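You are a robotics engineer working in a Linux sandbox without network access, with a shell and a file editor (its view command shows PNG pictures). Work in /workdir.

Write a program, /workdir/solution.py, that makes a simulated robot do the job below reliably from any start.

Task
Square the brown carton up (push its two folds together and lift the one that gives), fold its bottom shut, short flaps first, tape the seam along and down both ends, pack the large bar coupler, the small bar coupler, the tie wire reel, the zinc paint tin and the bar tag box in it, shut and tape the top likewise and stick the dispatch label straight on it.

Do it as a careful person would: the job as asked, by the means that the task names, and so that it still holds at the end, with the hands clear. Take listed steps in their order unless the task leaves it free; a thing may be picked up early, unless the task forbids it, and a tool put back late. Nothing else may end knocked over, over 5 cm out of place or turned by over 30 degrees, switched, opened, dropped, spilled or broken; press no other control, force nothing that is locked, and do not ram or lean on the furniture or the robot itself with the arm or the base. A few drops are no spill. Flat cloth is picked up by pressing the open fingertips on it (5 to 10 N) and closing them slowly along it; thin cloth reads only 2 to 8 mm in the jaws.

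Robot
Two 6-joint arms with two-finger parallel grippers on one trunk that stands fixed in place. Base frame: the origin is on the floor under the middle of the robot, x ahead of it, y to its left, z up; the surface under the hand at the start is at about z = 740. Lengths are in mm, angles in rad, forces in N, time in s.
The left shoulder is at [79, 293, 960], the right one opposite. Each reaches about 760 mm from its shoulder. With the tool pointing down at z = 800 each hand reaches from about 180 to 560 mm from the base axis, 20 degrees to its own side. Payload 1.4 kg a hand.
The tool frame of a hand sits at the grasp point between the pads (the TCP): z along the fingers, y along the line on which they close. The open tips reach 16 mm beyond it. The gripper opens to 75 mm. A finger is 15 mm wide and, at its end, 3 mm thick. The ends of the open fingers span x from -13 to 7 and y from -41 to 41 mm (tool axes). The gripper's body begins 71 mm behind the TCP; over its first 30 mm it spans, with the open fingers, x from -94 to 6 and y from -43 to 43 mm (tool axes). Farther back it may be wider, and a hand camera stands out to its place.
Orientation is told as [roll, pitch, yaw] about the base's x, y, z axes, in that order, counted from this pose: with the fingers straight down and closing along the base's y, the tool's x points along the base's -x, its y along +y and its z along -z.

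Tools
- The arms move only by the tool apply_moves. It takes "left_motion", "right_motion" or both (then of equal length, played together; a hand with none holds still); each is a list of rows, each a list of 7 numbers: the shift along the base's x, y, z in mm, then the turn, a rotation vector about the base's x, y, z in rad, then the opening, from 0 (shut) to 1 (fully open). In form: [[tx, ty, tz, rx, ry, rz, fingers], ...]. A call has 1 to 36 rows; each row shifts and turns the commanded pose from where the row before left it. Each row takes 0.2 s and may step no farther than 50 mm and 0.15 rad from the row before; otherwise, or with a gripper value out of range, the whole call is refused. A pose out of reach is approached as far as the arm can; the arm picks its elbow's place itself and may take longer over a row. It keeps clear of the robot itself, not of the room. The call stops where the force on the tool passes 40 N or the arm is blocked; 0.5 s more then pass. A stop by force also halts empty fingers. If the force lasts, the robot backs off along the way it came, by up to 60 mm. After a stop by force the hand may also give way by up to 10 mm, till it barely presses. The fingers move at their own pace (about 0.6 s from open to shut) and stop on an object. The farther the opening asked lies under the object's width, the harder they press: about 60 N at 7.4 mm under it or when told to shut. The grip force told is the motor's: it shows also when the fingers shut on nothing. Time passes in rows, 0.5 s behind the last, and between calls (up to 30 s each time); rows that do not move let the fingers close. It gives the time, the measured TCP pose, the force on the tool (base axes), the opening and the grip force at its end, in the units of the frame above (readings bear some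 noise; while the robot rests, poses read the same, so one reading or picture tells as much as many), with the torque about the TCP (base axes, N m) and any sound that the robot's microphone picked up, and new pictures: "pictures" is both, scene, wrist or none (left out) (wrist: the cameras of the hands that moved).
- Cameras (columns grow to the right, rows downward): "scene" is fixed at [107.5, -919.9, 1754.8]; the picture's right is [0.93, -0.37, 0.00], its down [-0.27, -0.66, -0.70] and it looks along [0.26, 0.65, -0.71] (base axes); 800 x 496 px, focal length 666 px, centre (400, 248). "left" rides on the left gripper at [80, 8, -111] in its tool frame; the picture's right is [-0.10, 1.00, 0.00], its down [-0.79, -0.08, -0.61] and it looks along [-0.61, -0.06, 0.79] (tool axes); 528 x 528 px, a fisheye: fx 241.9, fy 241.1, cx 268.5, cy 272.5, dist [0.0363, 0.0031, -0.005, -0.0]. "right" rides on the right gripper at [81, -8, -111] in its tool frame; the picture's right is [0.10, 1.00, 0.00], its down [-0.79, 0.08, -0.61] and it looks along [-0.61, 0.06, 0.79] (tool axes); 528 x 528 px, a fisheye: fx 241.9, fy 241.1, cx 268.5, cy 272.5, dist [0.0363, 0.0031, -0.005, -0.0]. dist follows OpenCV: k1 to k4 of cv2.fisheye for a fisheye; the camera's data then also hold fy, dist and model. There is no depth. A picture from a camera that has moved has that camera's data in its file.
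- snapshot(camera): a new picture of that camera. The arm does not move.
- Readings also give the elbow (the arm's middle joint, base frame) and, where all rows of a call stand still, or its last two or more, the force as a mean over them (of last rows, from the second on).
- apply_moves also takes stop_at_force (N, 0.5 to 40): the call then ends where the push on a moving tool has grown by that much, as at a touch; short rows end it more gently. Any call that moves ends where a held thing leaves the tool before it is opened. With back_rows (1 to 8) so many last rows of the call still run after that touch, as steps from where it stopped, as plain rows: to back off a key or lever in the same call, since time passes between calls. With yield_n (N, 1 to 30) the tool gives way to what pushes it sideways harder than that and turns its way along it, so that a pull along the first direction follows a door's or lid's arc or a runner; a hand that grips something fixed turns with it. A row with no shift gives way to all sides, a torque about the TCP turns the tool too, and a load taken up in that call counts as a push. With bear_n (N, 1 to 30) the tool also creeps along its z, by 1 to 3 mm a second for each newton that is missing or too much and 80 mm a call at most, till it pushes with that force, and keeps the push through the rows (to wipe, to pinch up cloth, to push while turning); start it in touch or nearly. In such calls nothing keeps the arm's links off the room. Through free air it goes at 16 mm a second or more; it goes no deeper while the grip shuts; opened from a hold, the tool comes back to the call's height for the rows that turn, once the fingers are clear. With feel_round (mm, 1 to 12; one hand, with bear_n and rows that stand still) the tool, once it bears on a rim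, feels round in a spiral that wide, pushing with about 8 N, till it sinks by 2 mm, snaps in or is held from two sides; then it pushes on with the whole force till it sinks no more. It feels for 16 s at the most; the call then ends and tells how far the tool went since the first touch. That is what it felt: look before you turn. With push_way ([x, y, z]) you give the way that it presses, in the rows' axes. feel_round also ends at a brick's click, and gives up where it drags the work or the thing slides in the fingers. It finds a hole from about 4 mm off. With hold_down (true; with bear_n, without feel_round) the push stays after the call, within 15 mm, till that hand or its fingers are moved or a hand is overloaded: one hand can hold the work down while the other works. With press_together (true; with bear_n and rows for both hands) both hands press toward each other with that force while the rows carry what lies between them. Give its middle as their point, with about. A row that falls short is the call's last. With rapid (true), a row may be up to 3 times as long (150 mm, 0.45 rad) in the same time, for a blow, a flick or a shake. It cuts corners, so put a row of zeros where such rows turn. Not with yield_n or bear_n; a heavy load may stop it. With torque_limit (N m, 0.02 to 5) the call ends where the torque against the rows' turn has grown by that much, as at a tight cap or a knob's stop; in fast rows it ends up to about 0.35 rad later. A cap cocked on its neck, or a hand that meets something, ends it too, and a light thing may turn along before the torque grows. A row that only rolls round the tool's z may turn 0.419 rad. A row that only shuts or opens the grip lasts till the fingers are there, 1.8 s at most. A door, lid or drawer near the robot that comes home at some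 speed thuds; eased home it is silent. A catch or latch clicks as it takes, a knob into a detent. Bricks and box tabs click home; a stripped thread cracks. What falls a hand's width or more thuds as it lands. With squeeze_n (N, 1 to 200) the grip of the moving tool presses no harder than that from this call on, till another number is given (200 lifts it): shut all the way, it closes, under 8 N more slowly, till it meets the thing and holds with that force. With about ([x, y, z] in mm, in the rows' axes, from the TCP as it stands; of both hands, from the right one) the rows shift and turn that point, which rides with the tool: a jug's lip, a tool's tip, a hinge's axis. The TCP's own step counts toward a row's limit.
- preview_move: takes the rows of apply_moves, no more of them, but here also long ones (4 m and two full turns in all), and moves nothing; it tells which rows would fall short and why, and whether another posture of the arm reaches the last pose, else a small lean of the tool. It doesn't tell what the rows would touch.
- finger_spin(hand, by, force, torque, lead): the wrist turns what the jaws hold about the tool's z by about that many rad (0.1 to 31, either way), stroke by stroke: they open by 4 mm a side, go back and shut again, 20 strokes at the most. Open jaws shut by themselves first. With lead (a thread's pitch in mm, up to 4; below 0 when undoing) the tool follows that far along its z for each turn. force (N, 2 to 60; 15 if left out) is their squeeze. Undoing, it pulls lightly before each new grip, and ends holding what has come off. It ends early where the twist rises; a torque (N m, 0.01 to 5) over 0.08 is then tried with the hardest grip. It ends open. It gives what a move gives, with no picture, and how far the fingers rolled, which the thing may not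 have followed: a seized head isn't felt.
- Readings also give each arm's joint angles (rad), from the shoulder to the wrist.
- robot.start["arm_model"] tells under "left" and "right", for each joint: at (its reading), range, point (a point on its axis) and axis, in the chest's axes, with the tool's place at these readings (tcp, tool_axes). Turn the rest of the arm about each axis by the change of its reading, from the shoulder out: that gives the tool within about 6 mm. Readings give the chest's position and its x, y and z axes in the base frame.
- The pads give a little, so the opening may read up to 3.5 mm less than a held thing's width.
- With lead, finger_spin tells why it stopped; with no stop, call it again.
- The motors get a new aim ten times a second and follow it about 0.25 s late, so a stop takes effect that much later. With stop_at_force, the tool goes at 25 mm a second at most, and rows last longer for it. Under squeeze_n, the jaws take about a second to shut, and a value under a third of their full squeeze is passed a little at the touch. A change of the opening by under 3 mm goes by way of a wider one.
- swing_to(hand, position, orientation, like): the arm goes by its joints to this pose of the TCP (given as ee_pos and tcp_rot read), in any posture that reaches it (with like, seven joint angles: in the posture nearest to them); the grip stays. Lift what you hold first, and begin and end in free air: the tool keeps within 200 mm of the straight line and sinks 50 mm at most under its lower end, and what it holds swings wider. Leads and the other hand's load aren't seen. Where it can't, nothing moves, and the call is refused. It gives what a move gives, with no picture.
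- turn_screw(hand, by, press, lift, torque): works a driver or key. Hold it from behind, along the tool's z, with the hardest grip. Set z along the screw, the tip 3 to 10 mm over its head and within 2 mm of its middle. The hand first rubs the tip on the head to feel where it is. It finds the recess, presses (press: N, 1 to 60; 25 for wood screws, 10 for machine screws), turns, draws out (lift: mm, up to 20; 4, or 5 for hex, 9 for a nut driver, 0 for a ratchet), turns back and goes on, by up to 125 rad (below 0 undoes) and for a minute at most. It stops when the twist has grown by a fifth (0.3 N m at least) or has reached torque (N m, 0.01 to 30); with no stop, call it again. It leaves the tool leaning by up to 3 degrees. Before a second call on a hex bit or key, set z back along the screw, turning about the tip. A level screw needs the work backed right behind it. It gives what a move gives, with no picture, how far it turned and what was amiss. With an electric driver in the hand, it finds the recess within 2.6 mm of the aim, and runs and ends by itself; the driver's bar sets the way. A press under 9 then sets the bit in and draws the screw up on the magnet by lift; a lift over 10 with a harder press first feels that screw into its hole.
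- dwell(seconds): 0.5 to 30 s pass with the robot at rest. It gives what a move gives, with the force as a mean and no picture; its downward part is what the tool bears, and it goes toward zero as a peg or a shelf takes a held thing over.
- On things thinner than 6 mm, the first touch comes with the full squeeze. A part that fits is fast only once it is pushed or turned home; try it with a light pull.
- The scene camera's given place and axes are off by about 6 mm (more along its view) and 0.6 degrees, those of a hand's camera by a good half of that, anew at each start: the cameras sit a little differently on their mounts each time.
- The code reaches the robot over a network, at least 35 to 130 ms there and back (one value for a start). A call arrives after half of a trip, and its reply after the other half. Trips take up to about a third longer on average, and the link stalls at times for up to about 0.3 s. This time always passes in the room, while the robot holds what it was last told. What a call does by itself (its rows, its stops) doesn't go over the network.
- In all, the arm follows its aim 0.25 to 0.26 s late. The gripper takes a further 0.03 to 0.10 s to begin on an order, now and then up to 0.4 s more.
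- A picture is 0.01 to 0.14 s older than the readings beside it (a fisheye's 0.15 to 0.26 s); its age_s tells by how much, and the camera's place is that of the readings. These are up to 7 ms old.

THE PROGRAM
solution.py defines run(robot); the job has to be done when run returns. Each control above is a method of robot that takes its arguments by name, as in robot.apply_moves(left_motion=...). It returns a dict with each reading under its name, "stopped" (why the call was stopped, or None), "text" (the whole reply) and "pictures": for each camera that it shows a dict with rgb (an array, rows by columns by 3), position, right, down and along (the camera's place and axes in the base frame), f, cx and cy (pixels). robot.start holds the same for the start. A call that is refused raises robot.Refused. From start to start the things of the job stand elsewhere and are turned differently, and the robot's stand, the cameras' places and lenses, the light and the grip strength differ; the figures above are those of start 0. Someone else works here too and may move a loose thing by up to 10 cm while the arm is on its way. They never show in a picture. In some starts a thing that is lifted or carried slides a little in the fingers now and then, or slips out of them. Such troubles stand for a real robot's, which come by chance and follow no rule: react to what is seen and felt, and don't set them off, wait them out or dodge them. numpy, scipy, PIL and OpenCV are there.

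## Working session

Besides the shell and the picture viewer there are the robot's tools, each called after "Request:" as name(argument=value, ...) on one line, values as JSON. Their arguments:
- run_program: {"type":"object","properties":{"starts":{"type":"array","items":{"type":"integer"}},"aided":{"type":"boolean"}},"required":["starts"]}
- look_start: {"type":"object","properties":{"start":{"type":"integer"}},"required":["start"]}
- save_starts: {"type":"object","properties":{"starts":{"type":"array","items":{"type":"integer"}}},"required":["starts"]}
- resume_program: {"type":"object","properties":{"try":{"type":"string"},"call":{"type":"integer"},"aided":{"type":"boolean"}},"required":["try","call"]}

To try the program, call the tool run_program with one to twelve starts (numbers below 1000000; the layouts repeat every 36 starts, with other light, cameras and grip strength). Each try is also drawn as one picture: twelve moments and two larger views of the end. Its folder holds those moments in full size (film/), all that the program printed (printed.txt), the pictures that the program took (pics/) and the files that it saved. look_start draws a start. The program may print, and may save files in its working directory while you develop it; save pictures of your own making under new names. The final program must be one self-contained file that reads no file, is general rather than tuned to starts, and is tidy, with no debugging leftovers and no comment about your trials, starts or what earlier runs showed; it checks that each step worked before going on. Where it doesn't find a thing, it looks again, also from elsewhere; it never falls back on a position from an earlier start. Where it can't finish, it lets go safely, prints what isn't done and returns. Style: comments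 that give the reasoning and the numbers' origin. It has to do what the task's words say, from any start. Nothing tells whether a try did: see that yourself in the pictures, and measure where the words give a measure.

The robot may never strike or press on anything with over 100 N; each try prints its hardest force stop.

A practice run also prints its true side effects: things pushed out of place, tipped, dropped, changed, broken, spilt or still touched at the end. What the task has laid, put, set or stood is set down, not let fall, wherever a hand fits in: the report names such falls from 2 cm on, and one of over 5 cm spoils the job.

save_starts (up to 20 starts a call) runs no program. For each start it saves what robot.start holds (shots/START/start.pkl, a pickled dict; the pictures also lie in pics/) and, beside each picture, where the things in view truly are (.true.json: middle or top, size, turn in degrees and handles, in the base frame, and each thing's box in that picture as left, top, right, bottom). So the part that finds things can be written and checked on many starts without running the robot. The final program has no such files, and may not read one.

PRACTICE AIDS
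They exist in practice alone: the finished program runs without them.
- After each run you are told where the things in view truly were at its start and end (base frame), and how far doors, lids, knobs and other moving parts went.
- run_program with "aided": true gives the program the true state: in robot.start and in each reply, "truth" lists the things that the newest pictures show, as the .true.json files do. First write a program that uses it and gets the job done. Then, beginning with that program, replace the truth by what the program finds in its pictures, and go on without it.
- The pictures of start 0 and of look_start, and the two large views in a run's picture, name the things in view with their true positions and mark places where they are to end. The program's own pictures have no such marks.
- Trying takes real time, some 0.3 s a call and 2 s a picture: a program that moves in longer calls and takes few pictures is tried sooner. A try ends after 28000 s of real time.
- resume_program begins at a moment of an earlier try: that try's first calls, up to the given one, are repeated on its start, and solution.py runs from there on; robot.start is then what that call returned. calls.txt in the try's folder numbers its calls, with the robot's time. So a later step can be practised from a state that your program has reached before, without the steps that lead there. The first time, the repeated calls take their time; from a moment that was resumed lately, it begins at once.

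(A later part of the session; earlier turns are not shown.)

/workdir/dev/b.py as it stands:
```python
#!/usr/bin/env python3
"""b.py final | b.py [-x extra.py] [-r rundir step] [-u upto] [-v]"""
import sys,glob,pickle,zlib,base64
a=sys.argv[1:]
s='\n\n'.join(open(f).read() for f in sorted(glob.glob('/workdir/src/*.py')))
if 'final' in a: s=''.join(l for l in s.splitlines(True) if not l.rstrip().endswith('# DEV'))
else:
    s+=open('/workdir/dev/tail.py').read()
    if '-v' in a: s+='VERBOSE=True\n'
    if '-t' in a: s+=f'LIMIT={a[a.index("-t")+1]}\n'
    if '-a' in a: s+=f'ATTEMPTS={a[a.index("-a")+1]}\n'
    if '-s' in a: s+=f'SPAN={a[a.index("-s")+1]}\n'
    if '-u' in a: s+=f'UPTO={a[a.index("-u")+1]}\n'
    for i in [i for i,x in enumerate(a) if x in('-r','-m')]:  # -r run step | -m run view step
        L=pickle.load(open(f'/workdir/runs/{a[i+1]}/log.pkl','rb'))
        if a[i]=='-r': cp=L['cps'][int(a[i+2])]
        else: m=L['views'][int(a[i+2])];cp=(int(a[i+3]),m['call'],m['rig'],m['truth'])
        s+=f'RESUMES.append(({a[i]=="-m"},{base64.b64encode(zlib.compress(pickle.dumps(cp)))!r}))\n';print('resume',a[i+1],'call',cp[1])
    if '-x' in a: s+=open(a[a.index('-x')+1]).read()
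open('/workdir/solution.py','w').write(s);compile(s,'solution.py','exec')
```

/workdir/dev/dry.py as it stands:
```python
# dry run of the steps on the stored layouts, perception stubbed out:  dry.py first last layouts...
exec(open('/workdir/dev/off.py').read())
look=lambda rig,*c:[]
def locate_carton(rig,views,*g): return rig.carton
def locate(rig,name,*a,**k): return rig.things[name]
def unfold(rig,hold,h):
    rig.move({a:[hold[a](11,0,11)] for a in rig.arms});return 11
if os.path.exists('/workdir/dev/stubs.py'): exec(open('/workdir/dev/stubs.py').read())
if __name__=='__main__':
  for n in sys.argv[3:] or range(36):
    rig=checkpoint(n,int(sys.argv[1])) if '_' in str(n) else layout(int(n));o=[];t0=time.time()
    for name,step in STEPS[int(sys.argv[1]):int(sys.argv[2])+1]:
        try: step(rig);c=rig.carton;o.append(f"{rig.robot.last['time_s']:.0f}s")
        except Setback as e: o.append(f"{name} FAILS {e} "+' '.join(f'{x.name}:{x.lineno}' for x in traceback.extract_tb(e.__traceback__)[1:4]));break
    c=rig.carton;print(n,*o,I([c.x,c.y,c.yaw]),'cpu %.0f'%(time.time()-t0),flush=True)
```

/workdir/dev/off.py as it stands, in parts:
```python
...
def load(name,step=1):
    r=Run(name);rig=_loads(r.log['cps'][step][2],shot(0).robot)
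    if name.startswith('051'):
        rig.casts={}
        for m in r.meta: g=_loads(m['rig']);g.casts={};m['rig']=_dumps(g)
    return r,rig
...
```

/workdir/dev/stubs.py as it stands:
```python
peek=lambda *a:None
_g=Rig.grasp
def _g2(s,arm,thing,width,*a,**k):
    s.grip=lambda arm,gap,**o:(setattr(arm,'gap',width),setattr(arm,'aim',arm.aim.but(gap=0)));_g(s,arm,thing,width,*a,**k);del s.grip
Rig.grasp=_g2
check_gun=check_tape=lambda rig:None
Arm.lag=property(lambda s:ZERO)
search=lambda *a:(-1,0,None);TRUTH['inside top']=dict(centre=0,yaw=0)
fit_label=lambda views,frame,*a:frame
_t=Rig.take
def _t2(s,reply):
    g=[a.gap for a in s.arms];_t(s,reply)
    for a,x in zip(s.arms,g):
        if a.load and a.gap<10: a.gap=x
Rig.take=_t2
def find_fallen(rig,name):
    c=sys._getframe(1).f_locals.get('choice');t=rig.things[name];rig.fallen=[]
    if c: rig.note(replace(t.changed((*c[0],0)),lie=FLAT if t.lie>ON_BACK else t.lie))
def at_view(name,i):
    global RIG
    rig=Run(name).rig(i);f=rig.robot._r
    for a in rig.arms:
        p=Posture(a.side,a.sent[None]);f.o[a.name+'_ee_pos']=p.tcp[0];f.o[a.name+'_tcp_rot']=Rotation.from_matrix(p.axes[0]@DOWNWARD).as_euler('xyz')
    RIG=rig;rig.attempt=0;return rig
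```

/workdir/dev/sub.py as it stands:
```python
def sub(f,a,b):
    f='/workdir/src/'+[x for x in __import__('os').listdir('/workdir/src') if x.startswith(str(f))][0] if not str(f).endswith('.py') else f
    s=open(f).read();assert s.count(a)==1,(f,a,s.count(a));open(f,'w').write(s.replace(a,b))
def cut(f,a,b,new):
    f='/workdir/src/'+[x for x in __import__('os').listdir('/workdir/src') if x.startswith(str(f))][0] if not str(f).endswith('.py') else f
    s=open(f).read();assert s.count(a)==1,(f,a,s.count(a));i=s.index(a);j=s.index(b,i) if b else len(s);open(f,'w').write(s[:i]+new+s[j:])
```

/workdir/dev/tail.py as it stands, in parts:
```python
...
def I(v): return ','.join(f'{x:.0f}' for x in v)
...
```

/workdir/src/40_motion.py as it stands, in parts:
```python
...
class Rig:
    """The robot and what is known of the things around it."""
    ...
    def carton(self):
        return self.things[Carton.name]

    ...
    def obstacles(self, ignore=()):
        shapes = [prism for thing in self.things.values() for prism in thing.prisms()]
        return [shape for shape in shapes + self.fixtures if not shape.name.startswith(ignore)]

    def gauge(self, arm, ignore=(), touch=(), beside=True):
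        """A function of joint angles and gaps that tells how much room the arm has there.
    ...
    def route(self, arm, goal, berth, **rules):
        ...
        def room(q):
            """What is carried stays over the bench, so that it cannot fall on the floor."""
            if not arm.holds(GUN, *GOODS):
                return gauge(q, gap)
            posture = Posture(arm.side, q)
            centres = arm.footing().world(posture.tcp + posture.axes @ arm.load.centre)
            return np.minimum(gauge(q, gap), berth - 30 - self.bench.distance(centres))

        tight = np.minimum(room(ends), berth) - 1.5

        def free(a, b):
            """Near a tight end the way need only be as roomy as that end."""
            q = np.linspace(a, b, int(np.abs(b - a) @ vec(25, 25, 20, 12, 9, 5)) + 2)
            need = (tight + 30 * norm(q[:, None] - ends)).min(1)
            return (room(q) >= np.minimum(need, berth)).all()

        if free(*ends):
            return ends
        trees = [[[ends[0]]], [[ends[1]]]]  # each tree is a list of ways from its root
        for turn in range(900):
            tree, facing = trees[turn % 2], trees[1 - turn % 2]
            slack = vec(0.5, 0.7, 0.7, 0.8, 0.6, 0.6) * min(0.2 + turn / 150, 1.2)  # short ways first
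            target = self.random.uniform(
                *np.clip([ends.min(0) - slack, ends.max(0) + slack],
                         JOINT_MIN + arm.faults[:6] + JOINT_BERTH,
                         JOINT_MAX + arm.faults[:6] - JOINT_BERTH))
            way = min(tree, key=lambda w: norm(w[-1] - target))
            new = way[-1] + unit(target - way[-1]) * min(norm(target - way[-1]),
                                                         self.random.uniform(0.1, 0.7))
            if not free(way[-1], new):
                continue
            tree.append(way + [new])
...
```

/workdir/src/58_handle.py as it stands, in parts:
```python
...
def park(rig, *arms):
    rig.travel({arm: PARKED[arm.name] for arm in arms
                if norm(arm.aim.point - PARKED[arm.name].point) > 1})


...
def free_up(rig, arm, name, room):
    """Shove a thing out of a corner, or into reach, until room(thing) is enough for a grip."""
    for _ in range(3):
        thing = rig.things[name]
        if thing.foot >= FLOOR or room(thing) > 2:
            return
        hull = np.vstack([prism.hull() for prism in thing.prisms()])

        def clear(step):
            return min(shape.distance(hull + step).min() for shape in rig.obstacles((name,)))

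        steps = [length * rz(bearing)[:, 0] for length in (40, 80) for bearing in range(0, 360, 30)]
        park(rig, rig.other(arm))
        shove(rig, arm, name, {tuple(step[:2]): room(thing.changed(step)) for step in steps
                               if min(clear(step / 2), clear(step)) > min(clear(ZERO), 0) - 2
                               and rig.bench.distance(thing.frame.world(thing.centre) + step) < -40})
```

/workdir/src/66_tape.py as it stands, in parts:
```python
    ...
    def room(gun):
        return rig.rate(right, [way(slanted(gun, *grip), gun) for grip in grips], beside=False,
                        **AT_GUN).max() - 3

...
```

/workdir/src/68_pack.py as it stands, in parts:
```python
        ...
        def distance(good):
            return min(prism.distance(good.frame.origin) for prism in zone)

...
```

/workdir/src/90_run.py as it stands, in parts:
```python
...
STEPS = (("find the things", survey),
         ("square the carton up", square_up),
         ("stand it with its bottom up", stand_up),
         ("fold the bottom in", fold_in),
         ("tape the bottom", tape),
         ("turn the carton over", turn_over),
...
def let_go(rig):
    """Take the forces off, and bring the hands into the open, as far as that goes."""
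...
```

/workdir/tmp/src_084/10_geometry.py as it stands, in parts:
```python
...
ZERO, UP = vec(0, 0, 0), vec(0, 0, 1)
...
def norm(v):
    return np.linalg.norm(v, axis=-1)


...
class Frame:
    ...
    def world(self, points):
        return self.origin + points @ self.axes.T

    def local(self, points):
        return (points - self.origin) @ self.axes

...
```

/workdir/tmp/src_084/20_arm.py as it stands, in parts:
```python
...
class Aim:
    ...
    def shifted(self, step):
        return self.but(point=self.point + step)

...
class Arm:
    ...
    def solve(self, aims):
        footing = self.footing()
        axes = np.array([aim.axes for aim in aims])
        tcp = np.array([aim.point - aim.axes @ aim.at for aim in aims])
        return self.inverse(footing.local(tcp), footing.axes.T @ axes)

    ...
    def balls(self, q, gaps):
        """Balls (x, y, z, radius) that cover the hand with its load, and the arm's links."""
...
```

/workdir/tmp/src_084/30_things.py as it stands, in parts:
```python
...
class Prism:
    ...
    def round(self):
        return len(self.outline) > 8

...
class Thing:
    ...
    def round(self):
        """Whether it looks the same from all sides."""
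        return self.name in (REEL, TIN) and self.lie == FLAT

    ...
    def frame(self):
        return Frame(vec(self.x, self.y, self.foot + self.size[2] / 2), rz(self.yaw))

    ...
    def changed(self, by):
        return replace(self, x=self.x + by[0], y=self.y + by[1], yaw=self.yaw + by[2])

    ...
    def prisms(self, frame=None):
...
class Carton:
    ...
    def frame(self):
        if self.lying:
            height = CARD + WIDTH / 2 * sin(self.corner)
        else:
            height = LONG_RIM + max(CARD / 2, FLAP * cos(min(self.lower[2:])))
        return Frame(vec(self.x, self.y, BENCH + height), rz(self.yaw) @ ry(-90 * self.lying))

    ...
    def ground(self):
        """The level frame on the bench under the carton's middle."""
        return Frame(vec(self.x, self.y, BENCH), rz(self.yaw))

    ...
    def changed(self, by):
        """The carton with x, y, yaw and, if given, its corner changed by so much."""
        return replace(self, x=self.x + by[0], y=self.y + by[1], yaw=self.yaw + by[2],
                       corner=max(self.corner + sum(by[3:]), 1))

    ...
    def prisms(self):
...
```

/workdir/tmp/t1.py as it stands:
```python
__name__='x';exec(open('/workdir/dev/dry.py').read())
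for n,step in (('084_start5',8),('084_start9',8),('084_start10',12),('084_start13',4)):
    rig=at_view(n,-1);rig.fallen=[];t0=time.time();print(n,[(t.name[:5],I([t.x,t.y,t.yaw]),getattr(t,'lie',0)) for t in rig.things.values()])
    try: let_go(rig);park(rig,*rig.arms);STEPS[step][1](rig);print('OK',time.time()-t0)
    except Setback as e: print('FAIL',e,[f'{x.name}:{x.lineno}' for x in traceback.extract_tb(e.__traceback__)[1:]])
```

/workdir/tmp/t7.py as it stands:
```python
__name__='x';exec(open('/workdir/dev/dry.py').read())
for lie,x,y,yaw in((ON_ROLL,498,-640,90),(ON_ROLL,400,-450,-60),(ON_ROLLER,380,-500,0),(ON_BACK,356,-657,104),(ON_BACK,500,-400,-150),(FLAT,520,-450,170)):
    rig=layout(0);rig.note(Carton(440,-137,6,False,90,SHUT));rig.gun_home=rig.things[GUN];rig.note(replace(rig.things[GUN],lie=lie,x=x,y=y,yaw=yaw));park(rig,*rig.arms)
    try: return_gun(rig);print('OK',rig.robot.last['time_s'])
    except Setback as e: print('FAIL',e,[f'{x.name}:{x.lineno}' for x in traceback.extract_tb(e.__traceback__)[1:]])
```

```bash
cd /workdir; cat > tmp/t2.py <<'EOF'
__name__='x';exec(open('/workdir/dev/dry.py').read())
_r=Rig.route
def r2(s,arm,goal,berth,**k):
    try: return _r(s,arm,goal,berth,**k)
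    except Setback:
        q,sp=arm.solve([arm.aim,goal]);print(s.gauge(arm,**k)(np.linspace(*q,12),0))
        b=np.concatenate(arm.balls(q,0),1)[0]
        print(sorted((round((p.distance(b[:,:3])-b[:,3]).min()),int((p.distance(b[:,:3])-b[:,3]).argmin()),p.name) for p in s.obstacles())[:4],len(b),(b[:,2]-b[:,3]).min());raise
Rig.route=r2
for n,step in (('084_start10',12),):
    rig=at_view(n,-1);rig.fallen=[];t0=time.time()
    try: let_go(rig);park(rig,*rig.arms);STEPS[step][1](rig);print('OK',time.time()-t0)
    except Setback as e: print('FAIL',e,[f'{x.name}:{x.lineno}' for x in traceback.extract_tb(e.__traceback__)[1:]])
print(rig.carton)
EOF
python3 tmp/t2.py
```

```text
  shove tape gun -40,69 (30, 42, 0) -383,11
  shove tape gun -69,-40 (-10, 75, 90) 17,17
  move gun (0, 30) 13
  grasp tape gun 20.0 of 20
[  4.1  -2.2  -8.7 -15.2  -9.9  -3.5   2.7   8.7  14.9  21.8  29.4  36. ]
[(4, 82, 'carton far wall'), (4, 82, 'carton right wall'), (5, 83, 'carton upper right flap'), (16, 83, 'carton upper far flap')] 102 776.0000000000001
FAIL the right arm finds no free way ['tape:363', 'run_gun:333', 'fetch_gun:214', 'move_gun:189', 'travel:369', 'r2:4', 'route:342']
Carton(x=np.float64(452.8935275324877), y=np.float64(-135.2261313165842), yaw=np.float64(6.355496178040968), lying=False, corner=np.float64(89.99826752780957), upper=(90, 90, 40.0, 42.0), lower=(90.0, 90.0, 90.0, 90.0))
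```

```bash
cd /workdir; cat > tmp/t2.py <<'EOF'
__name__='x';exec(open('/workdir/dev/dry.py').read())
for n,step in (('084_start10',12),):
    rig=at_view(n,-1);rig.fallen=[];t0=time.time()
    try: let_go(rig);park(rig,*rig.arms);STEPS[step][1](rig);print('OK',time.time()-t0)
    except Setback as e:
        tb=e.__traceback__
        while tb.tb_next: tb=tb.tb_next
        L=tb.tb_frame.f_locals;print([len(t) for t in L['trees']],L['tight'])
        for k in range(6):
            for sg in (1,-1): print(k,sg,L['room'](L['ends'][0]+sg*np.eye(6)[k]*np.linspace(0,.3,7)[:,None]))
EOF
python3 tmp/t2.py
```

```text
  shove tape gun -40,69 (30, 42, 0) -383,11
  shove tape gun -69,-40 (-10, 75, 90) 17,17
  move gun (0, 30) 13
  grasp tape gun 20.0 of 20
[1, 178] [ 2.6 23.5]
0 1 [  4.1   3.   -4.  -27.4 -26.7 -26.5 -25.4]
0 -1 [  4.1 -12.1  11.4  34.8  35.8  35.7  35.6]
1 1 [   4.1    6.   -13.2  -34.3  -60.6  -86.3 -111.2]
1 -1 [  4.1 -15.3 -14.   -6.6  11.9  29.8  46.9]
2 1 [  4.1   7.8   3.3 -13.2 -22.2 -27.4 -39.8]
2 -1 [  4.1 -10.9  -8.7   6.   20.   35.   50.8]
3 1 [  4.1   3.7   1.4  -1.5  -4.8  -8.7 -13.2]
3 -1 [  4.1  -7.8 -14.4  -3.8   6.9  17.5  28.1]
4 1 [  4.1  -3.9 -12.1 -14.7  -7.2   0.5   4.6]
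4 -1 [  4.1  -1.   -7.9 -14.9  -9.2 -15.3 -10.7]
5 1 [  4.1  -6.2 -15.5  -6.4   3.3  13.1  20.6]
5 -1 [  4.1   1.6  -1.4  -4.7  -8.5 -12.8 -15.5]
```

```bash
cd /workdir; cat > tmp/e.py <<'EOF'
exec(open('/workdir/dev/sub.py').read())
sub(40,'''        tight = np.minimum(room(ends), berth) - 1.5
''','''        tight, widening = np.minimum(room(ends), berth) - 1.5, 30
''')
sub(40,'(tight + 30 * norm(','(tight + widening * norm(')
sub(40,'''            target = self.random.uniform(
                *np.clip([ends.min(0) - slack, ends.max(0) + slack],''','''            around, widening = (ends, 30) if turn < 200 else (np.array(tree[0]), 3)
            target = self.random.uniform(
                *np.clip([around.min(0) - slack, around.max(0) + slack],''')
EOF
python3 tmp/e.py;python3 tmp/t1.py > tmp/r0.txt 2>&1 & python3 tmp/t7.py 2>&1 | grep -E "OK|FAIL|Err"; wait; grep -E "shove|OK|FAIL|Err|shift|move" tmp/r0.txt
cat > tmp/vw.py <<'EOF'
import sys,pickle
L=pickle.load(open(f'/workdir/runs/{sys.argv[1]}/log.pkl','rb'));a,b=map(int,sys.argv[2:4])
print(sys.argv[1],[(i,m['camera'][0],m['call']) for i,m in enumerate(L['views']) if a<=m['call']<=b])
EOF
python3 tmp/vw.py 084_start3 150 166; python3 tmp/vw.py 082_start5 125 136;python3 tmp/vw.py 084_start13 122 132; python3 tmp/vw.py 084_start10 402 410;python3 tmp/vw.py 084_start9 402 410; python3 tmp/vw.py 084_start5 313 320; dev/s 082_start10 | head -4;  dev/s 082_start5 | head -3; dev/s 080_start0 | head -3
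```

```text
OK 48.4
OK 38.0
OK 28.8
OK 63.8
OK 60.4
OK 23.8
  shove bar tag box -40,-69 (-90, 75, -180) 18,20
  shift bar tag box (0, -36) 480,240,-46,13
  shove tie wire reel 69,40 (10, 75, 135) 20,20
  shift tie wire reel (0, -24) 360,80,150,38
OK 12.682772159576416
  shove tie wire reel -40,0 (-50, 42, 45) 14,14
  shift tie wire reel (0, -36) 380,80,0,31
OK 7.255962133407593
  shove tape gun -40,69 (30, 42, 0) -383,11
  shove tape gun -69,-40 (-10, 75, 90) 17,17
  move gun (0, 30) 13
FAIL the right arm finds no free way ['tape:363', 'run_gun:333', 'fetch_gun:214', 'move_gun:189', 'travel:370', 'route:343']
  shove tape gun -69,-40 (-30, 75, -135) 17,17
  move gun (0, 20) 13
OK 19.40931487083435
084_start3 [(80, 'l', 155), (81, 'r', 156), (82, 's', 157), (83, 'l', 159), (84, 'r', 160), (85, 's', 161), (86, 'l', 166)]
082_start5 [(59, 'l', 130), (60, 'r', 131), (61, 's', 132)]
084_start13 [(64, 'l', 127), (65, 'r', 128), (66, 's', 129)]
084_start10 [(146, 'l', 405), (147, 'r', 406), (148, 's', 407)]
084_start9 [(149, 'l', 405), (150, 'r', 406), (151, 's', 407)]
084_start5 [(119, 'l', 316), (120, 'r', 317), (121, 's', 318)]
# 082_start10
 44 (left hand): the held thing left the tool [square_up:1866, make_room:2665, shift:2641, fetch:2600, take:1711, 
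 140 (right hand): the held thing left the tool [tape:2524, run_gun:2492, travel:891, follow:912, 
 182 (left hand): the arm was blocked (hand on something outside) [tape:2524, run_gun:2509, roll:2456, 
# 082_start5
 129 (right hand): the held thing left the tool [tape:2524, run_gun:2492, travel:891, follow:912, 
 179 the right arm finds no free way [tape:2524, run_gun:2491, turn_gun_over:2387, travel:888, travel:890, route:863]
# 080_start0
 129 (right hand): the held thing left the tool [tape:2273, run_gun:2258, roll:2207, 
 142 there is no place where both hands can work on the carton [tape:2273, run_gun:2239, put_right:1909, work_place:1899]
```

```bash
cd /workdir; cat > tmp/t2.py <<'EOF'
__name__='x';exec(open('/workdir/dev/dry.py').read())
for n,step in (('084_start10',12),):
    rig=at_view(n,-1);rig.fallen=[];t0=time.time()
    try: let_go(rig);park(rig,*rig.arms);STEPS[step][1](rig);print('OK',time.time()-t0)
    except Setback as e:
        tb=e.__traceback__
        while tb.tb_next: tb=tb.tb_next
        L=tb.tb_frame.f_locals;print([len(t) for t in L['trees']],L['tight']);a=rig.right
        for d in np.vstack([np.eye(3),-np.eye(3)]): print(d,L['room'](a.solve([a.aim.shifted(s*d) for s in range(0,100,10)])[0]))
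        b=np.concatenate(a.balls(L['ends'],0),1)[0];print(rig.carton.ground.local(b[78:85,:3]),b[78:85,3])
EOF
python3 tmp/t2.py
```

```text
  shove tape gun -40,69 (30, 42, 0) -383,11
  shove tape gun -69,-40 (-10, 75, 90) 17,17
  move gun (0, 30) 13
  grasp tape gun 20.0 of 20
[1, 181] [ 2.6 23.5]
[1. 0. 0.] [  4.1  -5.7 -15.7  -5.9   4.1  13.6  14.   14.4  14.8  15.2]
[0. 1. 0.] [  4.1   3.1   2.    0.9  -1.4  -8.3 -18.2 -28.2 -23.4 -25.6]
[0. 0. 1.] [  4.1  -4.5 -14.5 -10.5 -11.1 -15.  -15.1 -12.5 -12.3  -5.7]
[-1. -0. -0.] [ 4.1  5.2  5.5  5.5  0.4 -3.  -3.  -3.  -3.  -3. ]
[-0. -1. -0.] [  4.1  -5.9 -15.7  -5.7   4.2  14.1  24.1  34.   36.   36. ]
[-0. -0. -1.] [  4.1   4.1   4.1  -1.  -11.  -14.  -24.  -34.  -44.  -54. ]
[[  58.7 -192.4   64. ]
 [  36.9 -191.4   64. ]
 [  20.8 -206.1   64. ]
 [  66.8 -101.9   50. ]
 [  66.8 -101.9   64. ]
 [  66.8 -101.9   78. ]
 [-384.2 -124.8  220.6]] [26.5 26.5 26.5 14.  14.  14.  46. ]
```

```bash
cd /workdir; cat > tmp/e.py <<'EOF'
exec(open('/workdir/dev/sub.py').read())
sub(40,'''            around, widening = (ends, 30) if turn < 200 else (np.array(tree[0]), 3)
            target = self.random.uniform(
                *np.clip([around.min(0) - slack, around.max(0) + slack],''','''            widening = 30 if turn < 300 else 5
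            target = self.random.uniform(
                *np.clip([ends.min(0) - slack, ends.max(0) + slack],''')
sub(58,'''            return min(shape.distance(hull + step).min() for shape in rig.obstacles((name,)))
''','''            swept = np.linspace(hull, hull + step, 9)
            return min(shape.distance(swept).min() for shape in rig.obstacles((name,)))
''')
sub(58,'if min(clear(step / 2), clear(step)) > min(clear(ZERO), 0) - 2','if clear(step) > min(clear(ZERO), 2) - 1')
EOF
python3 tmp/e.py;python3 tmp/t1.py 2>&1 | grep -E "shove|OK|FAIL|Err|shift|move"; python3 tmp/vw.py 082_start10 180 190;  python3 tmp/vw.py 082_start10 139 146
```

```text
  shove bar tag box -40,-69 (-90, 75, -180) 18,20
  shift bar tag box (0, -36) 480,240,-46,13
  shove tie wire reel 69,40 (10, 75, 135) 20,20
  shift tie wire reel (0, -24) 360,80,150,38
OK 11.199065685272217
  shove tie wire reel -40,0 (-50, 42, 45) 14,14
  shift tie wire reel (0, -36) 380,80,0,31
OK 6.077858924865723
  shove tape gun -40,69 (30, 42, 0) -383,11
  shove tape gun -69,-40 (-10, 75, 90) 17,17
  move gun (0, 30) 13
FAIL the right arm finds no free way ['tape:363', 'run_gun:333', 'fetch_gun:214', 'move_gun:189', 'travel:370', 'route:343']
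  shove tape gun -69,-40 (-30, 75, -135) 17,17
  move gun (0, 20) 13
OK 15.742435693740845
082_start10 [(90, 'l', 183), (91, 'r', 184), (92, 's', 185)]
082_start10 [(70, 'l', 141), (71, 'r', 142), (72, 's', 143)]
```

```bash
cd /workdir; cat > tmp/t2.py <<'EOF'
__name__='x';exec(open('/workdir/dev/dry.py').read())
_s=shove
def shove(rig,arm,name,steps):
    g=rig.things[name];print(I([g.x,g.y,g.yaw]),rig.carton.ground.local(g.prisms()[2].frame.origin),{I(k):round(v) for k,v in steps.items()});_s(rig,arm,name,steps);g=rig.things[name];print(rig.carton.ground.local(g.prisms()[2].frame.origin))
for n,step in (('084_start10',12),):
    rig=at_view(n,-1);rig.fallen=[];t0=time.time()
    try: let_go(rig);park(rig,*rig.arms);STEPS[step][1](rig);print('OK',time.time()-t0)
    except Setback as e: print(e)
EOF
python3 tmp/t2.py; sed -n '/def free_up/,$p' src/58_handle.py
```

```text
712,-477,116 [ 172.2 -143.1   29. ] {'-20,35': -569, '-35,20': -447, '-40,0': -418, '-35,-20': -489, '-20,-35': -643, '-0,-40': -837, '-40,69': -383, '-69,40': 5, '-80,0': 11, '-69,-40': -224, '-40,-69': -530, '-0,-80': -918}
  shove tape gun -40,69 (30, 42, 0) -383,11
[140.1 -69.9  29. ]
672,-407,116 [140.1 -69.9  29. ] {'-35,20': 1, '-40,0': -15, '-35,-20': 6, '-20,-35': -219, '-0,-40': -394, '-40,69': -19, '-69,-40': 17, '-40,-69': 11, '-0,-80': -430}
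  shove tape gun -69,-40 (-10, 75, 90) 17,17
[  66.8 -101.9   29. ]
  move gun (0, 30) 13
  grasp tape gun 20.0 of 20
the right arm finds no free way
def free_up(rig, arm, name, room):
    """Shove a thing out of a corner, or into reach, until room(thing) is enough for a grip."""
    for _ in range(3):
        thing = rig.things[name]
        if thing.foot >= FLOOR or room(thing) > 2:
            return
        hull = np.vstack([prism.hull() for prism in thing.prisms()])

        def clear(step):
            swept = np.linspace(hull, hull + step, 9)
            return min(shape.distance(swept).min() for shape in rig.obstacles((name,)))

        steps = [length * rz(bearing)[:, 0] for length in (40, 80) for bearing in range(0, 360, 30)]
        park(rig, rig.other(arm))
        shove(rig, arm, name, {tuple(step[:2]): room(thing.changed(step)) for step in steps
                               if clear(step) > min(clear(ZERO), 2) - 1
                               and rig.bench.distance(thing.frame.world(thing.centre) + step) < -40})
```

```bash
cd /workdir; cat > tmp/e.py <<'EOF'
exec(open('/workdir/dev/sub.py').read())
cut(58,'        def clear(step):','        steps = [length','''        def free(step):
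            swept = np.linspace(hull, hull + step, 9)
            return (rig.bench.distance(thing.frame.world(thing.centre) + step) < -40
                    and all(shape.distance(swept).min() > min(shape.distance(hull).min(), 2) - 1
                            for shape in rig.obstacles((name,))))

''')
cut(58,'        shove(rig, arm, name, {tuple(step[:2])','','''        shove(rig, arm, name, {(*step[:2],): room(thing.changed(step)) for step in filter(free, steps)})
''')
EOF
python3 tmp/e.py; python3 tmp/t2.py | grep -vE "roller|grasp"; python3 dev/b.py -t 3000 -s 1 -a 5 -m 084_start3 82 4 -m 082_start5 61 4 -m 084_start13 66 4 -m 084_start10 148 12 -m 084_start9 151 8 -m 084_start5 121 8
```

```text
712,-477,116 [ 172.2 -143.1   29. ] {'-20,35': -569, '-35,20': -447, '-40,0': -418, '-35,-20': -489, '-20,-35': -643, '-0,-40': -837, '-40,69': -383, '-69,40': 5, '-80,0': 11, '-69,-40': -224, '-40,-69': -530, '-0,-80': -918}
  shove tape gun -40,69 (30, 42, 0) -383,11
[140.1 -69.9  29. ]
672,-407,116 [140.1 -69.9  29. ] {'-35,-20': 6, '-20,-35': -219, '-0,-40': -394, '-0,-80': -430}
  shove tape gun -35,-20 (-10, 75, 90) 6,6
[103.4 -85.9  29. ]
  move gun (0, 30) 13
  gun 0
  shut (30, 45)
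  steady 14 2,29,-40,55,-53
  gun back 0,0
OK 15.864861965179443
resume 084_start3 call 157
resume 082_start5 call 132
resume 084_start13 call 129
resume 084_start10 call 407
resume 084_start9 call 407
resume 084_start5 call 318
```

Request:
resume_program(try="084_start3", call=157, aided=true)

```text
start 3: the program ran to its end; ended at 489 s after 108 calls; force stops 0; side effects: none; picture: runs/085_start3/film.png
truly, at the start (base frame, mm): large bar coupler middle [218.0, 175.0, 756.0], turned 161.0 degrees; brown carton inside top [367.0, -28.0, 828.0], turned -122.0 degrees; small bar coupler middle [581.0, 314.0, 753.0], turned 177.0 degrees; tie wire reel middle [248.0, 307.0, 755.0], turned 162.0 degrees; zinc paint tin middle [321.0, 162.0, 760.0], turned -58.0 degrees; bar tag box middle [336.0, 385.0, 755.0], turned 102.0 degrees; dispatch label middle [521.0, 168.0, 815.0], turned -96.0 degrees; brown carton front bottom flap middle [325.0, -2.0, 742.0], turned to 0.0 degrees (shut 90.0, open 0.0); brown carton left bottom flap middle [347.0, 25.0, 749.0], turned to 0.0 degrees (shut 90.0, open 0.0); brown carton back bottom flap middle [236.0, -147.0, 752.0], turned to 0.0 degrees (shut 90.0, open 0.0); brown carton right bottom flap middle [220.0, -178.0, 745.0], turned to -0.0 degrees (shut 90.0, open 0.0); brown carton left wall middle [424.0, -22.0, 749.0], turned to 2.0 degrees (shut 90.0, open 0.0); brown carton back wall middle [315.0, -196.0, 752.0], turned to 178.0 degrees (shut 90.0, open 0.0); brown carton right wall middle [296.0, -226.0, 745.0], turned to 2.0 degrees (shut 90.0, open 0.0); brown carton front top flap middle [485.0, -102.0, 742.0], turned to 0.0 degrees (shut 90.0, open 0.0); brown carton left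 top flap middle [500.0, -70.0, 749.0], turned to 0.0 degrees (shut 90.0, open 0.0)
truly, at the end (base frame, mm): brown carton middle [351.0, -126.0, 876.0], turned -82.0 degrees; large bar coupler middle [218.0, 175.0, 756.0], turned 161.0 degrees; brown carton inside top [437.0, -114.0, 921.0], turned -82.0 degrees; small bar coupler middle [581.0, 314.0, 753.0], turned 177.0 degrees; tie wire reel middle [248.0, 307.0, 755.0], turned 162.0 degrees; zinc paint tin middle [321.0, 165.0, 760.0], turned -58.0 degrees; bar tag box middle [336.0, 385.0, 755.0], turned 102.0 degrees; dispatch label middle [521.0, 168.0, 815.0], turned -96.0 degrees; brown carton right bottom flap middle [449.0, -193.0, 923.0], turned to 90.0 degrees (shut 90.0, open 0.0); brown carton right wall middle [455.0, -236.0, 876.0], turned to 89.1 degrees (shut 90.0, open 0.0); brown carton left bottom flap middle [426.0, -38.0, 923.0], turned to 90.0 degrees (shut 90.0, open 0.0); brown carton front bottom flap middle [394.0, -120.0, 927.0], turned to 90.3 degrees (shut 90.0, open 0.0); brown carton left wall middle [421.0, 5.0, 876.0], turned to 89.1 degrees (shut 90.0, open 0.0); brown carton back bottom flap middle [481.0, -110.0, 927.0], turned to 90.1 degrees (shut 90.0, open 0.0); brown carton right top flap middle [454.0, -236.0, 787.0], turned to 0.3 degrees (shut 90.0, open 0.0); brown carton back wall middle [524.0, -104.0, 876.0], turned to 90.9 degrees (shut 90.0, open 0.0)
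truly, parts that move: brown carton front bottom flap turns from 90 (shut) to 0 (open) degrees: 0 at the start, -7.2 to 90.3 on the way, 90.3 at the end; brown carton left bottom flap turns from 90 (shut) to 0 (open) degrees: 0 at the start, 0 to 162.2 on the way, 90 at the end; brown carton back bottom flap turns from 90 (shut) to 0 (open) degrees: 0 at the start, -9.3 to 90.3 on the way, 90.1 at the end; brown carton right bottom flap turns from 90 (shut) to 0 (open) degrees: -0 at the start, -0 to 159.1 on the way, 90 at the end; brown carton left wall turns from 90 (shut) to 0 (open) degrees: 2 at the start, 2 to 134.1 on the way, 89.1 at the end; brown carton back wall turns from 90 (shut) to 0 (open) degrees: 178 at the start, 45.9 to 178 on the way, 90.9 at the end; brown carton right wall turns from 90 (shut) to 0 (open) degrees: 2 at the start, 2 to 134.1 on the way, 89.1 at the end; brown carton front top flap turns from 90 (shut) to 0 (open) degrees: 0 at the start, 0 to 0.9 on the way, 0.3 at the end
```

```bash
cd /workdir; dev/v 085_start3 "==" 70 | grep -v roller
```

```text
== 4 tape the bottom call 157 t 265.2 pics 0 cpu 1 wall 0
match 0.87 0.67 321 437,-100,5,89,44,40
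match 0.90 0.81 375 434,-104,5,90,42,40
match 0.90 0.81 375 434,-104,5,90,42,40
search tape gun 0 740 0.20 388,-590 -> 0.00 472,-412,10 true 352,-473,767
search tape gun 3 740 0.43 378,-565 -> 0.44 377,-559,114 true 352,-473,767
search tape gun 4 740 0.28 383,-560 -> 0.16 380,-558,97 true 352,-473,767
search tape gun 5 740 0.22 373,-565 -> 0.10 375,-564,92 true 352,-473,767
search tape gun 0 740 0.31 378,-565 -> 0.26 377,-565,-63 true 352,-473,767
search tape gun 3 740 0.52 373,-560 -> 0.52 376,-562,116 true 352,-473,767
search tape gun 4 740 0.25 378,-570 -> 0.06 378,-565,93 true 352,-473,767
search tape gun 5 740 0.25 383,-565 -> 0.07 386,-562,96 true 352,-473,767
search tape gun 0 740 0.31 383,-580 -> 0.30 387,-583,-63 true 352,-473,767
search tape gun 3 740 0.54 373,-560 -> 0.57 374,-557,116 true 352,-473,767
search tape gun 4 740 0.30 383,-560 -> 0.11 381,-558,98 true 352,-473,767
search tape gun 5 740 0.29 373,-565 -> 0.10 376,-557,102 true 352,-473,767
truth 436,-100,6,90 bbf=40 fbf=42 lbf=88 rbf=88 btf=1? ftf=1 ltf=1? rtf=0
search tape gun 3 740 0.58 368,-555 -> 0.82 371,-560,116 true 352,-473,767
gun 0
grasp tape gun 21.8 of 20
truth 436,-104,6,90 bbf=40 fbf=42 lbf=88 rbf=88 btf=1? ftf=1 ltf=1 rtf=0?
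grasp tape gun 21.8 of 20
truth 437,-114,8,90 bbf=40 fbf=42 lbf=88 rbf=88 btf=1? ftf=1 ltf=1 rtf=0?
grasp tape gun 21.8 of 20
match 0.86 0.84 275 434,-116,8,90,40,40
match 0.85 0.82 273 434,-115,8,91,40,40
shut (30, 45)
in hand [ 1.7 -0.5  0.6] 0.8205128205128205
steady 13 -37,44,-44,47,-33
search tape gun 0 740 0.67 348,-515 -> 0.53 352,-513,17 true 419,-476,769
gun back 37,7
== 5 turn the carton over call 265 t 488.5 pics 36 cpu 29 wall 388
```

Request:
resume_program(try="084_start13", call=129, aided=true)

```text
start 13: the program ran to its end; ended at 462 s after 126 calls; force stops 0; side effects: none; picture: runs/086_start13/film.png
truly, at the start (base frame, mm): large bar coupler middle [510.0, 200.0, 756.0], turned 27.0 degrees; brown carton inside top [474.0, -15.0, 828.0], turned -101.0 degrees; small bar coupler middle [362.0, 367.0, 753.0], turned 89.0 degrees; tie wire reel middle [454.0, 408.0, 755.0], turned 95.0 degrees; zinc paint tin middle [481.0, 311.0, 760.0], turned -80.0 degrees; bar tag box middle [691.0, 343.0, 755.0], turned -10.0 degrees; dispatch label middle [655.0, 220.0, 815.0], turned -90.0 degrees; brown carton front bottom flap middle [425.0, -6.0, 742.0], turned to 0.0 degrees (shut 90.0, open 0.0); brown carton left bottom flap middle [435.0, 28.0, 749.0], turned to 0.0 degrees (shut 90.0, open 0.0); brown carton back bottom flap middle [394.0, -173.0, 752.0], turned to 0.0 degrees (shut 90.0, open 0.0); brown carton left wall middle [524.0, 11.0, 749.0], turned to 2.0 degrees (shut 90.0, open 0.0); brown carton back wall middle [486.0, -190.0, 752.0], turned to 178.0 degrees (shut 90.0, open 0.0); brown carton left top flap middle [612.0, -5.0, 749.0], turned to 0.0 degrees (shut 90.0, open 0.0); brown carton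 front top flap middle [610.0, -40.0, 742.0], turned to 0.0 degrees (shut 90.0, open 0.0); brown carton back top flap middle [579.0, -207.0, 752.0], turned to 0.0 degrees (shut 90.0, open 0.0); label feeder middle [681.0, 220.0, 777.0], turned -90.0 degrees
truly, at the end (base frame, mm): brown carton middle [345.0, -111.0, 876.0], turned -78.0 degrees; large bar coupler middle [510.0, 200.0, 756.0], turned 27.0 degrees; brown carton inside top [430.0, -92.0, 921.0], turned -78.0 degrees; small bar coupler middle [362.0, 367.0, 753.0], turned 89.0 degrees; tie wire reel middle [454.0, 408.0, 755.0], turned 95.0 degrees; zinc paint tin middle [481.0, 311.0, 760.0], turned -80.0 degrees; bar tag box middle [691.0, 343.0, 755.0], turned -10.0 degrees; dispatch label middle [655.0, 220.0, 815.0], turned -90.0 degrees; brown carton left wall middle [404.0, 25.0, 876.0], turned to 88.9 degrees (shut 90.0, open 0.0); brown carton left bottom flap middle [413.0, -17.0, 923.0], turned to 90.0 degrees (shut 90.0, open 0.0); brown carton back bottom flap middle [473.0, -86.0, 927.0], turned to 90.1 degrees (shut 90.0, open 0.0); brown carton left top flap middle [404.0, 25.0, 787.0], turned to 0.0 degrees (shut 90.0, open 0.0); brown carton front bottom flap middle [388.0, -101.0, 927.0], turned to 90.3 degrees (shut 90.0, open 0.0); brown carton right bottom flap middle [448.0, -170.0, 923.0], turned to 90.0 degrees (shut 90.0, open 0.0); brown carton back wall middle [516.0, -76.0, 876.0], turned to 91.1 degrees (shut 90.0, open 0.0); brown carton right wall middle [457.0, -212.0, 876.0], turned to 88.9 degrees (shut 90.0, open 0.0)
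truly, parts that move: brown carton front bottom flap turns from 90 (shut) to 0 (open) degrees: 0 at the start, -1.3 to 90.3 on the way, 90.3 at the end; brown carton left bottom flap turns from 90 (shut) to 0 (open) degrees: 0 at the start, 0 to 164.7 on the way, 90 at the end; brown carton back bottom flap turns from 90 (shut) to 0 (open) degrees: 0 at the start, -2.3 to 90.3 on the way, 90.1 at the end; brown carton left wall turns from 90 (shut) to 0 (open) degrees: 2 at the start, 2 to 133.2 on the way, 88.9 at the end; brown carton back wall turns from 90 (shut) to 0 (open) degrees: 178 at the start, 46.8 to 178 on the way, 91.1 at the end; brown carton left top flap turns from 90 (shut) to 0 (open) degrees: 0 at the start, 0 to 0 on the way, 0 at the end; brown carton front top flap turns from 90 (shut) to 0 (open) degrees: 0 at the start, 0 to 1 on the way, 0.7 at the end; brown carton back top flap turns from 90 (shut) to 0 (open) degrees: 0 at the start, -0.1 to 1.7 on the way, 1.5 at the end
```

Request:
resume_program(try="084_start9", call=407, aided=true)

```text
start 9: the program ran to its end; ended at 818 s after 70 calls; force stops 0; side effects: none; picture: runs/087_start9/film.png
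truly, at the start (base frame, mm): brown carton middle [434.0, -170.0, 742.0], turned -71.0 degrees; large bar coupler middle [399.0, 248.0, 756.0], turned 84.0 degrees; brown carton inside top [392.0, -185.0, 828.0], turned -71.0 degrees; small bar coupler middle [370.0, 178.0, 753.0], turned 69.0 degrees; tie wire reel middle [531.0, 45.0, 755.0], turned 92.0 degrees; zinc paint tin middle [559.0, 254.0, 760.0], turned 179.0 degrees; bar tag box middle [496.0, 137.0, 755.0], turned 43.0 degrees; dispatch label middle [628.0, 122.0, 815.0], turned -78.0 degrees; brown carton left bottom flap middle [338.0, -167.0, 749.0], turned to 0.0 degrees (shut 90.0, open 0.0); brown carton front bottom flap middle [346.0, -201.0, 742.0], turned to 0.0 degrees (shut 90.0, open 0.0); brown carton left wall middle [423.0, -137.0, 749.0], turned to 2.0 degrees (shut 90.0, open 0.0); brown carton left top flap middle [508.0, -108.0, 749.0], turned to 0.0 degrees (shut 90.0, open 0.0); brown carton front top flap middle [523.0, -139.0, 742.0], turned to 0.0 degrees (shut 90.0, open 0.0); brown carton back bottom flap middle [402.0, -362.0, 752.0], turned to 0.0 degrees (shut 90.0, open 0.0); brown carton back wall middle [490.0, -331.0, 752.0], turned to 178.0 degrees (shut 90.0, open 0.0); brown carton back top flap middle [579.0, -300.0, 752.0], turned to 0.0 degrees (shut 90.0, open 0.0)
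truly, at the end (base frame, mm): brown carton middle [528.0, -128.0, 792.0], turned -84.0 degrees; large bar coupler middle [435.0, -236.0, 777.0], turned -82.0 degrees; small bar coupler middle [470.0, -116.0, 759.0], turned 8.0 degrees; tie wire reel middle [497.0, -175.0, 762.0], turned 162.0 degrees; zinc paint tin middle [559.0, 254.0, 760.0], turned 179.0 degrees; bar tag box middle [496.0, 137.0, 755.0], turned 43.0 degrees; dispatch label middle [628.0, 122.0, 815.0], turned -78.0 degrees; brown carton front top flap middle [527.0, -128.0, 886.0], turned to 0.8 degrees (shut 90.0, open 0.0); brown carton right top flap middle [453.0, -259.0, 882.0], turned to 1.3 degrees (shut 90.0, open 0.0); brown carton back top flap middle [356.0, -149.0, 886.0], turned to 0.7 degrees (shut 90.0, open 0.0); brown carton left top flap middle [429.0, -18.0, 882.0], turned to 1.3 degrees (shut 90.0, open 0.0); brown carton right wall middle [453.0, -260.0, 792.0], turned to 88.5 degrees (shut 90.0, open 0.0); brown carton back wall middle [355.0, -149.0, 792.0], turned to 91.5 degrees (shut 90.0, open 0.0); brown carton right bottom flap middle [448.0, -217.0, 746.0], turned to 89.9 degrees (shut 90.0, open 0.0); brown carton front bottom flap middle [485.0, -132.0, 742.0], turned to 90.2 degrees (shut 90.0, open 0.0); brown carton left wall middle [429.0, -17.0, 792.0], turned to 88.5 degrees (shut 90.0, open 0.0)
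truly, parts that move: brown carton left bottom flap turns from 90 (shut) to 0 (open) degrees: 0 at the start, 0 to 164.3 on the way, 89.9 at the end; brown carton front bottom flap turns from 90 (shut) to 0 (open) degrees: 0 at the start, 0 to 90.3 on the way, 90.2 at the end; brown carton left wall turns from 90 (shut) to 0 (open) degrees: 2 at the start, 2 to 131.7 on the way, 88.5 at the end; brown carton left top flap turns from 90 (shut) to 0 (open) degrees: 0 at the start, 0 to 6.3 on the way, 1.3 at the end; brown carton front top flap turns from 90 (shut) to 0 (open) degrees: 0 at the start, 0 to 1.1 on the way, 0.8 at the end; brown carton back bottom flap turns from 90 (shut) to 0 (open) degrees: 0 at the start, -0.2 to 90.3 on the way, 90 at the end; brown carton back wall turns from 90 (shut) to 0 (open) degrees: 178 at the start, 48.4 to 178 on the way, 91.5 at the end; brown carton back top flap turns from 90 (shut) to 0 (open) degrees: 0 at the start, 0 to 2.1 on the way, 0.7 at the end
```

```bash
cd /workdir; for r in 086_start13 087_start9; do dev/v $r "==" 170 | grep -vE "roller|^search|^match|^truth|^[0-9]+  [lr]"; done
```

```text
== 4 tape the bottom call 129 t 201.0 pics 0 cpu 1 wall 0
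long near (0, 82)
shove tape gun -69,-40 (-30, 75, -135) 17,17
move gun (0, 30) 13
grasp tape gun 21.9 of 20
gun 0
grasp tape gun 21.9 of 20
shut (30, 45)
in hand [ 1.8 -1.1 -0.3] 0.8947368421052632
steady 14 -1,39,-18,43,-37
gun back 27,17
== 5 turn the carton over call 255 t 461.4 pics 46 cpu 51 wall 442
== 8 pack the tie wire reel call 407 t 699.2 pics 0 cpu 1 wall 0
shove tie wire reel -40,0 (-50, 42, 45) 14,14
shift tie wire reel (0, -36) 380,80,0,32
grasp tie wire reel 54.4 of 56
grasp tie wire reel 54.7 of 56
stow tie wire reel 8 50,-43,0,127,21,-10,-11,2
== 9 pack the zinc paint tin call 477 t 817.7 pics 27 cpu 20 wall 154
```

```bash
cd /workdir; cat > dev/gunback.py <<'EOF'
import sys,pickle,glob,re,numpy as np
for d in sorted(sum((glob.glob(f'/workdir/runs/{a}_*') for a in sys.argv[1:]),[])):
    L=pickle.load(open(d+'/log.pkl','rb'));g=[m['truth']['red tape gun'] for m in L['views'] if 'red tape gun' in m['truth']]
    if not g: continue
    a,b=g[0],L['truth']['red tape gun'];t=open(d+'/out.txt').read()
    print(d[-11:],a['centre'][:2],a['yaw'],np.subtract(b['centre'],a['centre'])[:2],b['yaw']-a['yaw'],re.findall(r'  gun (-?\d+)',t),re.findall('gun back (.*)',t))
EOF
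python3 dev/gunback.py 084; python3 - <<'EOF'
import pickle
for r in('085_start3','086_start13'): print(pickle.load(open(f'/workdir/runs/{r}/log.pkl','rb'))['truth']['red tape gun'])
EOF
dev/s 084_start1; dev/v 084_start11 "== 0" 30
```

```text
/084_start0 [504.0, -521.0] 10.0 [ 0. -2.] 11.0 ['20', '8'] ['16,9', '20,11']
/084_start1 [404.0, -571.0] 10.0 [ 7. -3.] 4.0 ['6', '0', '4'] ['11,4', '10,1', '13,4']
084_start10 [454.0, -521.0] 10.0 [198. 115.] 105.0 ['16', '4'] ['27,12']
084_start11 [454.0, -421.0] 10.0 [4. 2.] 13.0 ['26', '12'] ['24,15', '20,14']
084_start12 [504.0, -571.0] 10.0 [ 4. -2.] 11.0 ['18', '8'] ['20,10', '21,10']
084_start13 [554.0, -421.0] 10.0 [23. 25.] 95.0 ['30'] []
/084_start3 [404.0, -471.0] 10.0 [-52.  -2.] 106.0 ['18'] []
/084_start4 [504.0, -571.0] 10.0 [ 2. -4.] 7.0 ['14', '4'] ['20,9', '16,8']
/084_start5 [454.0, -571.0] 10.0 [ 0. -9.] 4.0 ['8'] ['15,4']
/084_start6 [554.0, -471.0] 10.0 [ 4. -4.] 16.0 ['28', '12'] ['22,16', '29,16']
/084_start7 [504.0, -571.0] 10.0 [-2. -5.] 10.0 ['16', '6'] ['22,10', '19,10']
/084_start9 [554.0, -571.0] 10.0 [ 0. -3.] 0.0 ['0'] ['3,0']
{'name': 'red tape gun', 'centre': [419.0, -476.0, 769.0], 'size': [307.0, 125.0, 58.0], 'yaw': 18.0, 'tilt': 0, 'foot_top_z': [740.0, 798.0], 'handles': [[335.0, -521.0, 769.0]], 'call': 263}
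{'name': 'red tape gun', 'centre': [558.0, -418.0, 769.0], 'size': [307.0, 125.0, 58.0], 'yaw': 27.0, 'tilt': 0, 'foot_top_z': [740.0, 798.0], 'handles': [[483.0, -476.0, 769.0]], 'call': 252}
# 084_start1
 432 there is no tape on the right end [tape:2613, check_tape:2570]
ALL DONE
# 084_start10
 149 (right hand): the arm was blocked [tape:2611, return_gun:2535, lay_gun:2526, travel:930, follow:951, 
 160 right hand  (row 30: joint 6 at its end (1 is at the shoulder); short by 7.0 mm and 0.052 rad) [tape:2611, return_gun:2535, lay_gun:2526, travel:930, follow:951, 
 164 right hand  (row 1: joint 6 at its end (1 is at the shoulder); short by 18.0 mm and 0.052 rad) [recover:3070, let_go:3059, 
 168 right hand  (row 1: joint 6 at its end (1 is at the shoulder); short by 19.0 mm and 0.052 rad) [recover:3070, let_go:3059, 
 404 the tape gun has slipped out of the fingers [tape:2609, run_gun:2580, travel:930, follow:951, 
 425 the right hand has no room (-331 mm at best) [tape:2609, run_gun:2579, fetch_gun:2460, move_gun:2415, line_up:1713, best:725]
 442 the right hand has no room (-331 mm at best) [tape:2609, run_gun:2579, fetch_gun:2460, move_gun:2415, line_up:1713, best:725]
 452 the right hand has no room (-331 mm at best) [tape:2609, run_gun:2579, fetch_gun:2460, move_gun:2415, line_up:1713, best:725]
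 461 the right hand has no room (-331 mm at best) [tape:2609, run_gun:2579, fetch_gun:2460, move_gun:2415, line_up:1713, best:725]
 470 the right hand has no room (-331 mm at best) [tape:2609, run_gun:2579, fetch_gun:2460, move_gun:2415, line_up:1713, best:725]
 478 the right hand has no room (-331 mm at best) [tape:2609, run_gun:2579, fetch_gun:2460, move_gun:2415, line_up:1713, best:725]
 487 the right hand has no room (-331 mm at best) [tape:2609, run_gun:2579, fetch_gun:2460, move_gun:2415, line_up:1713, best:725]
GAVE UP tape the top
# 084_start11
 16 the views of the carton do not agree [survey:1695, calibrate:1454]
 36 the views of the carton do not agree [survey:1695, calibrate:1454]
 169 (left hand): the arm was blocked (hand on something outside) [tape:2609, run_gun:2594, roll:2547, 
 194 (left hand): the arm was blocked (hand on something outside) [tape:2609, run_gun:2594, roll:2547, 
 216 (left hand): the arm was blocked (hand on something outside) [tape:2609, run_gun:2589, 
 238 (left hand): the arm was blocked (hand on something outside) [tape:2609, run_gun:2589, 
 543 (left hand): the arm was blocked (hand on something outside) [tape:2609, run_gun:2594, roll:2547, 
ALL DONE
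# 084_start12
 242 the fingers have missed the small bar coupler [pack:2853, take_up:2838, fetch:2685, take:1748, grasp:838]
 299 the right hand cannot reach [pack:2853, take_up:2838, fetch:2685, take:1750, 
ALL DONE
# 084_start13
 126 the tape gun has slipped out of the fingers [tape:2609, run_gun:2580, travel:930, follow:951, 
 169 a finger has come down on the tape gun [tape:2609, run_gun:2579, fetch_gun:2460, move_gun:2421, take:1747]
 199 a finger has come down on the tape gun [tape:2609, run_gun:2579, fetch_gun:2460, move_gun:2421, take:1747]
 226 a finger has come down on the tape gun [tape:2609, run_gun:2579, fetch_gun:2460, move_gun:2421, take:1747]
 254 a finger has come down on the tape gun [tape:2609, run_gun:2579, fetch_gun:2460, move_gun:2421, take:1747]
 281 a finger has come down on the tape gun [tape:2609, run_gun:2579, fetch_gun:2460, move_gun:2421, take:1747]
 308 a finger has come down on the tape gun [tape:2609, run_gun:2579, fetch_gun:2460, move_gun:2421, take:1747]
 337 a finger has come down on the tape gun [tape:2609, run_gun:2579, fetch_gun:2460, move_gun:2421, take:1747]
GAVE UP tape the bottom
13:13
== 0 find the things call 0 t 0.0 pics 0 cpu 1 wall 0
SETBACK 16 the views of the carton do not agree [survey:1695, calibrate:1454]
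16  l at 234,234,949 lag 14,4,-10 -2,-1,3 F 1,0,1 gap 0.0
16  r at 209,-230,966 lag 1,11,11 3,-3,0 F 0,1,1 gap 0.0
truth 447,-32,1,0 bbf=0 fbf=0 lbf=0 rbf=-0? btf=0 ftf=0 ltf=0? rtf=-0?
SETBACK 36 the views of the carton do not agree [survey:1695, calibrate:1454]
36  l at 195,-15,963 lag -19,-20,7 -3,-0,0 F 0,1,-0 gap 0.0
36  r at 330,-259,917 lag 10,-6,-2 0,0,-1 F 1,-1,0 gap 0.0
truth 447,-32,1,0 bbf=0 fbf=0 lbf=0 rbf=-0? btf=0 ftf=0 ltf=0 rtf=-0?
search tape gun 0 740 0.54 383,-455 -> 0.81 382,-452,10 true 454,-421,769
search label feeder 0 740 0.46 593,223 -> 0.92 593,221,180 true 581,220,777
search bar tag box 0 740 0.77 544,415 -> 0.97 542,414,45 true 528,410,755
search tie wire reel 0 740 0.43 433,185 -> 0.94 433,187,0 true 422,185,755
search zinc paint tin 0 740 0.55 382,334 -> 0.90 380,335,0 true 367,331,760
search small bar coupler 0 740 0.70 301,384 -> 0.93 302,388,-26 true 289,383,753
search large bar coupler 0 740 0.60 340,171 -> 0.79 336,170,38 true 326,168,756
== 1 square the carton up call 76 t 83.9 pics 55 cpu 16 wall 194
match 0.94 0.95 469 373,-118,1,2,0,0
match 0.96 0.96 351 377,-75,-3,71,0,0
match 0.96 0.96 351 377,-75,-3,71,0,0
== 2 stand it with its bottom up call 95 t 129.5 pics 61 cpu 18 wall 262
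place 10 0,440,-137,6
match 0.94 0.87 381 378,-75,-3,71,0,0
carry dict_values([(80, 60, 15, 30), (70, 70, 15, -60)])
match 0.93 0.85 526 440,-142,3,94,0,2
match 0.63 0.08 433 440,-174,29,82,0,0
== 3 fold the bottom in call 106 t 149.3 pics 67 cpu 22 wall 301
match 0.94 0.82 372 439,-142,4,96,0,0
short dict_values([(70, 30, 15), (90, 30, 82)])
truth 425,-143,4,90 bbf=0 fbf=1 lbf=163 rbf=165 btf=0? ftf=1 ltf=0 rtf=-0
match 0.90 0.67 323 430,-144,2,90,-2,-2
```

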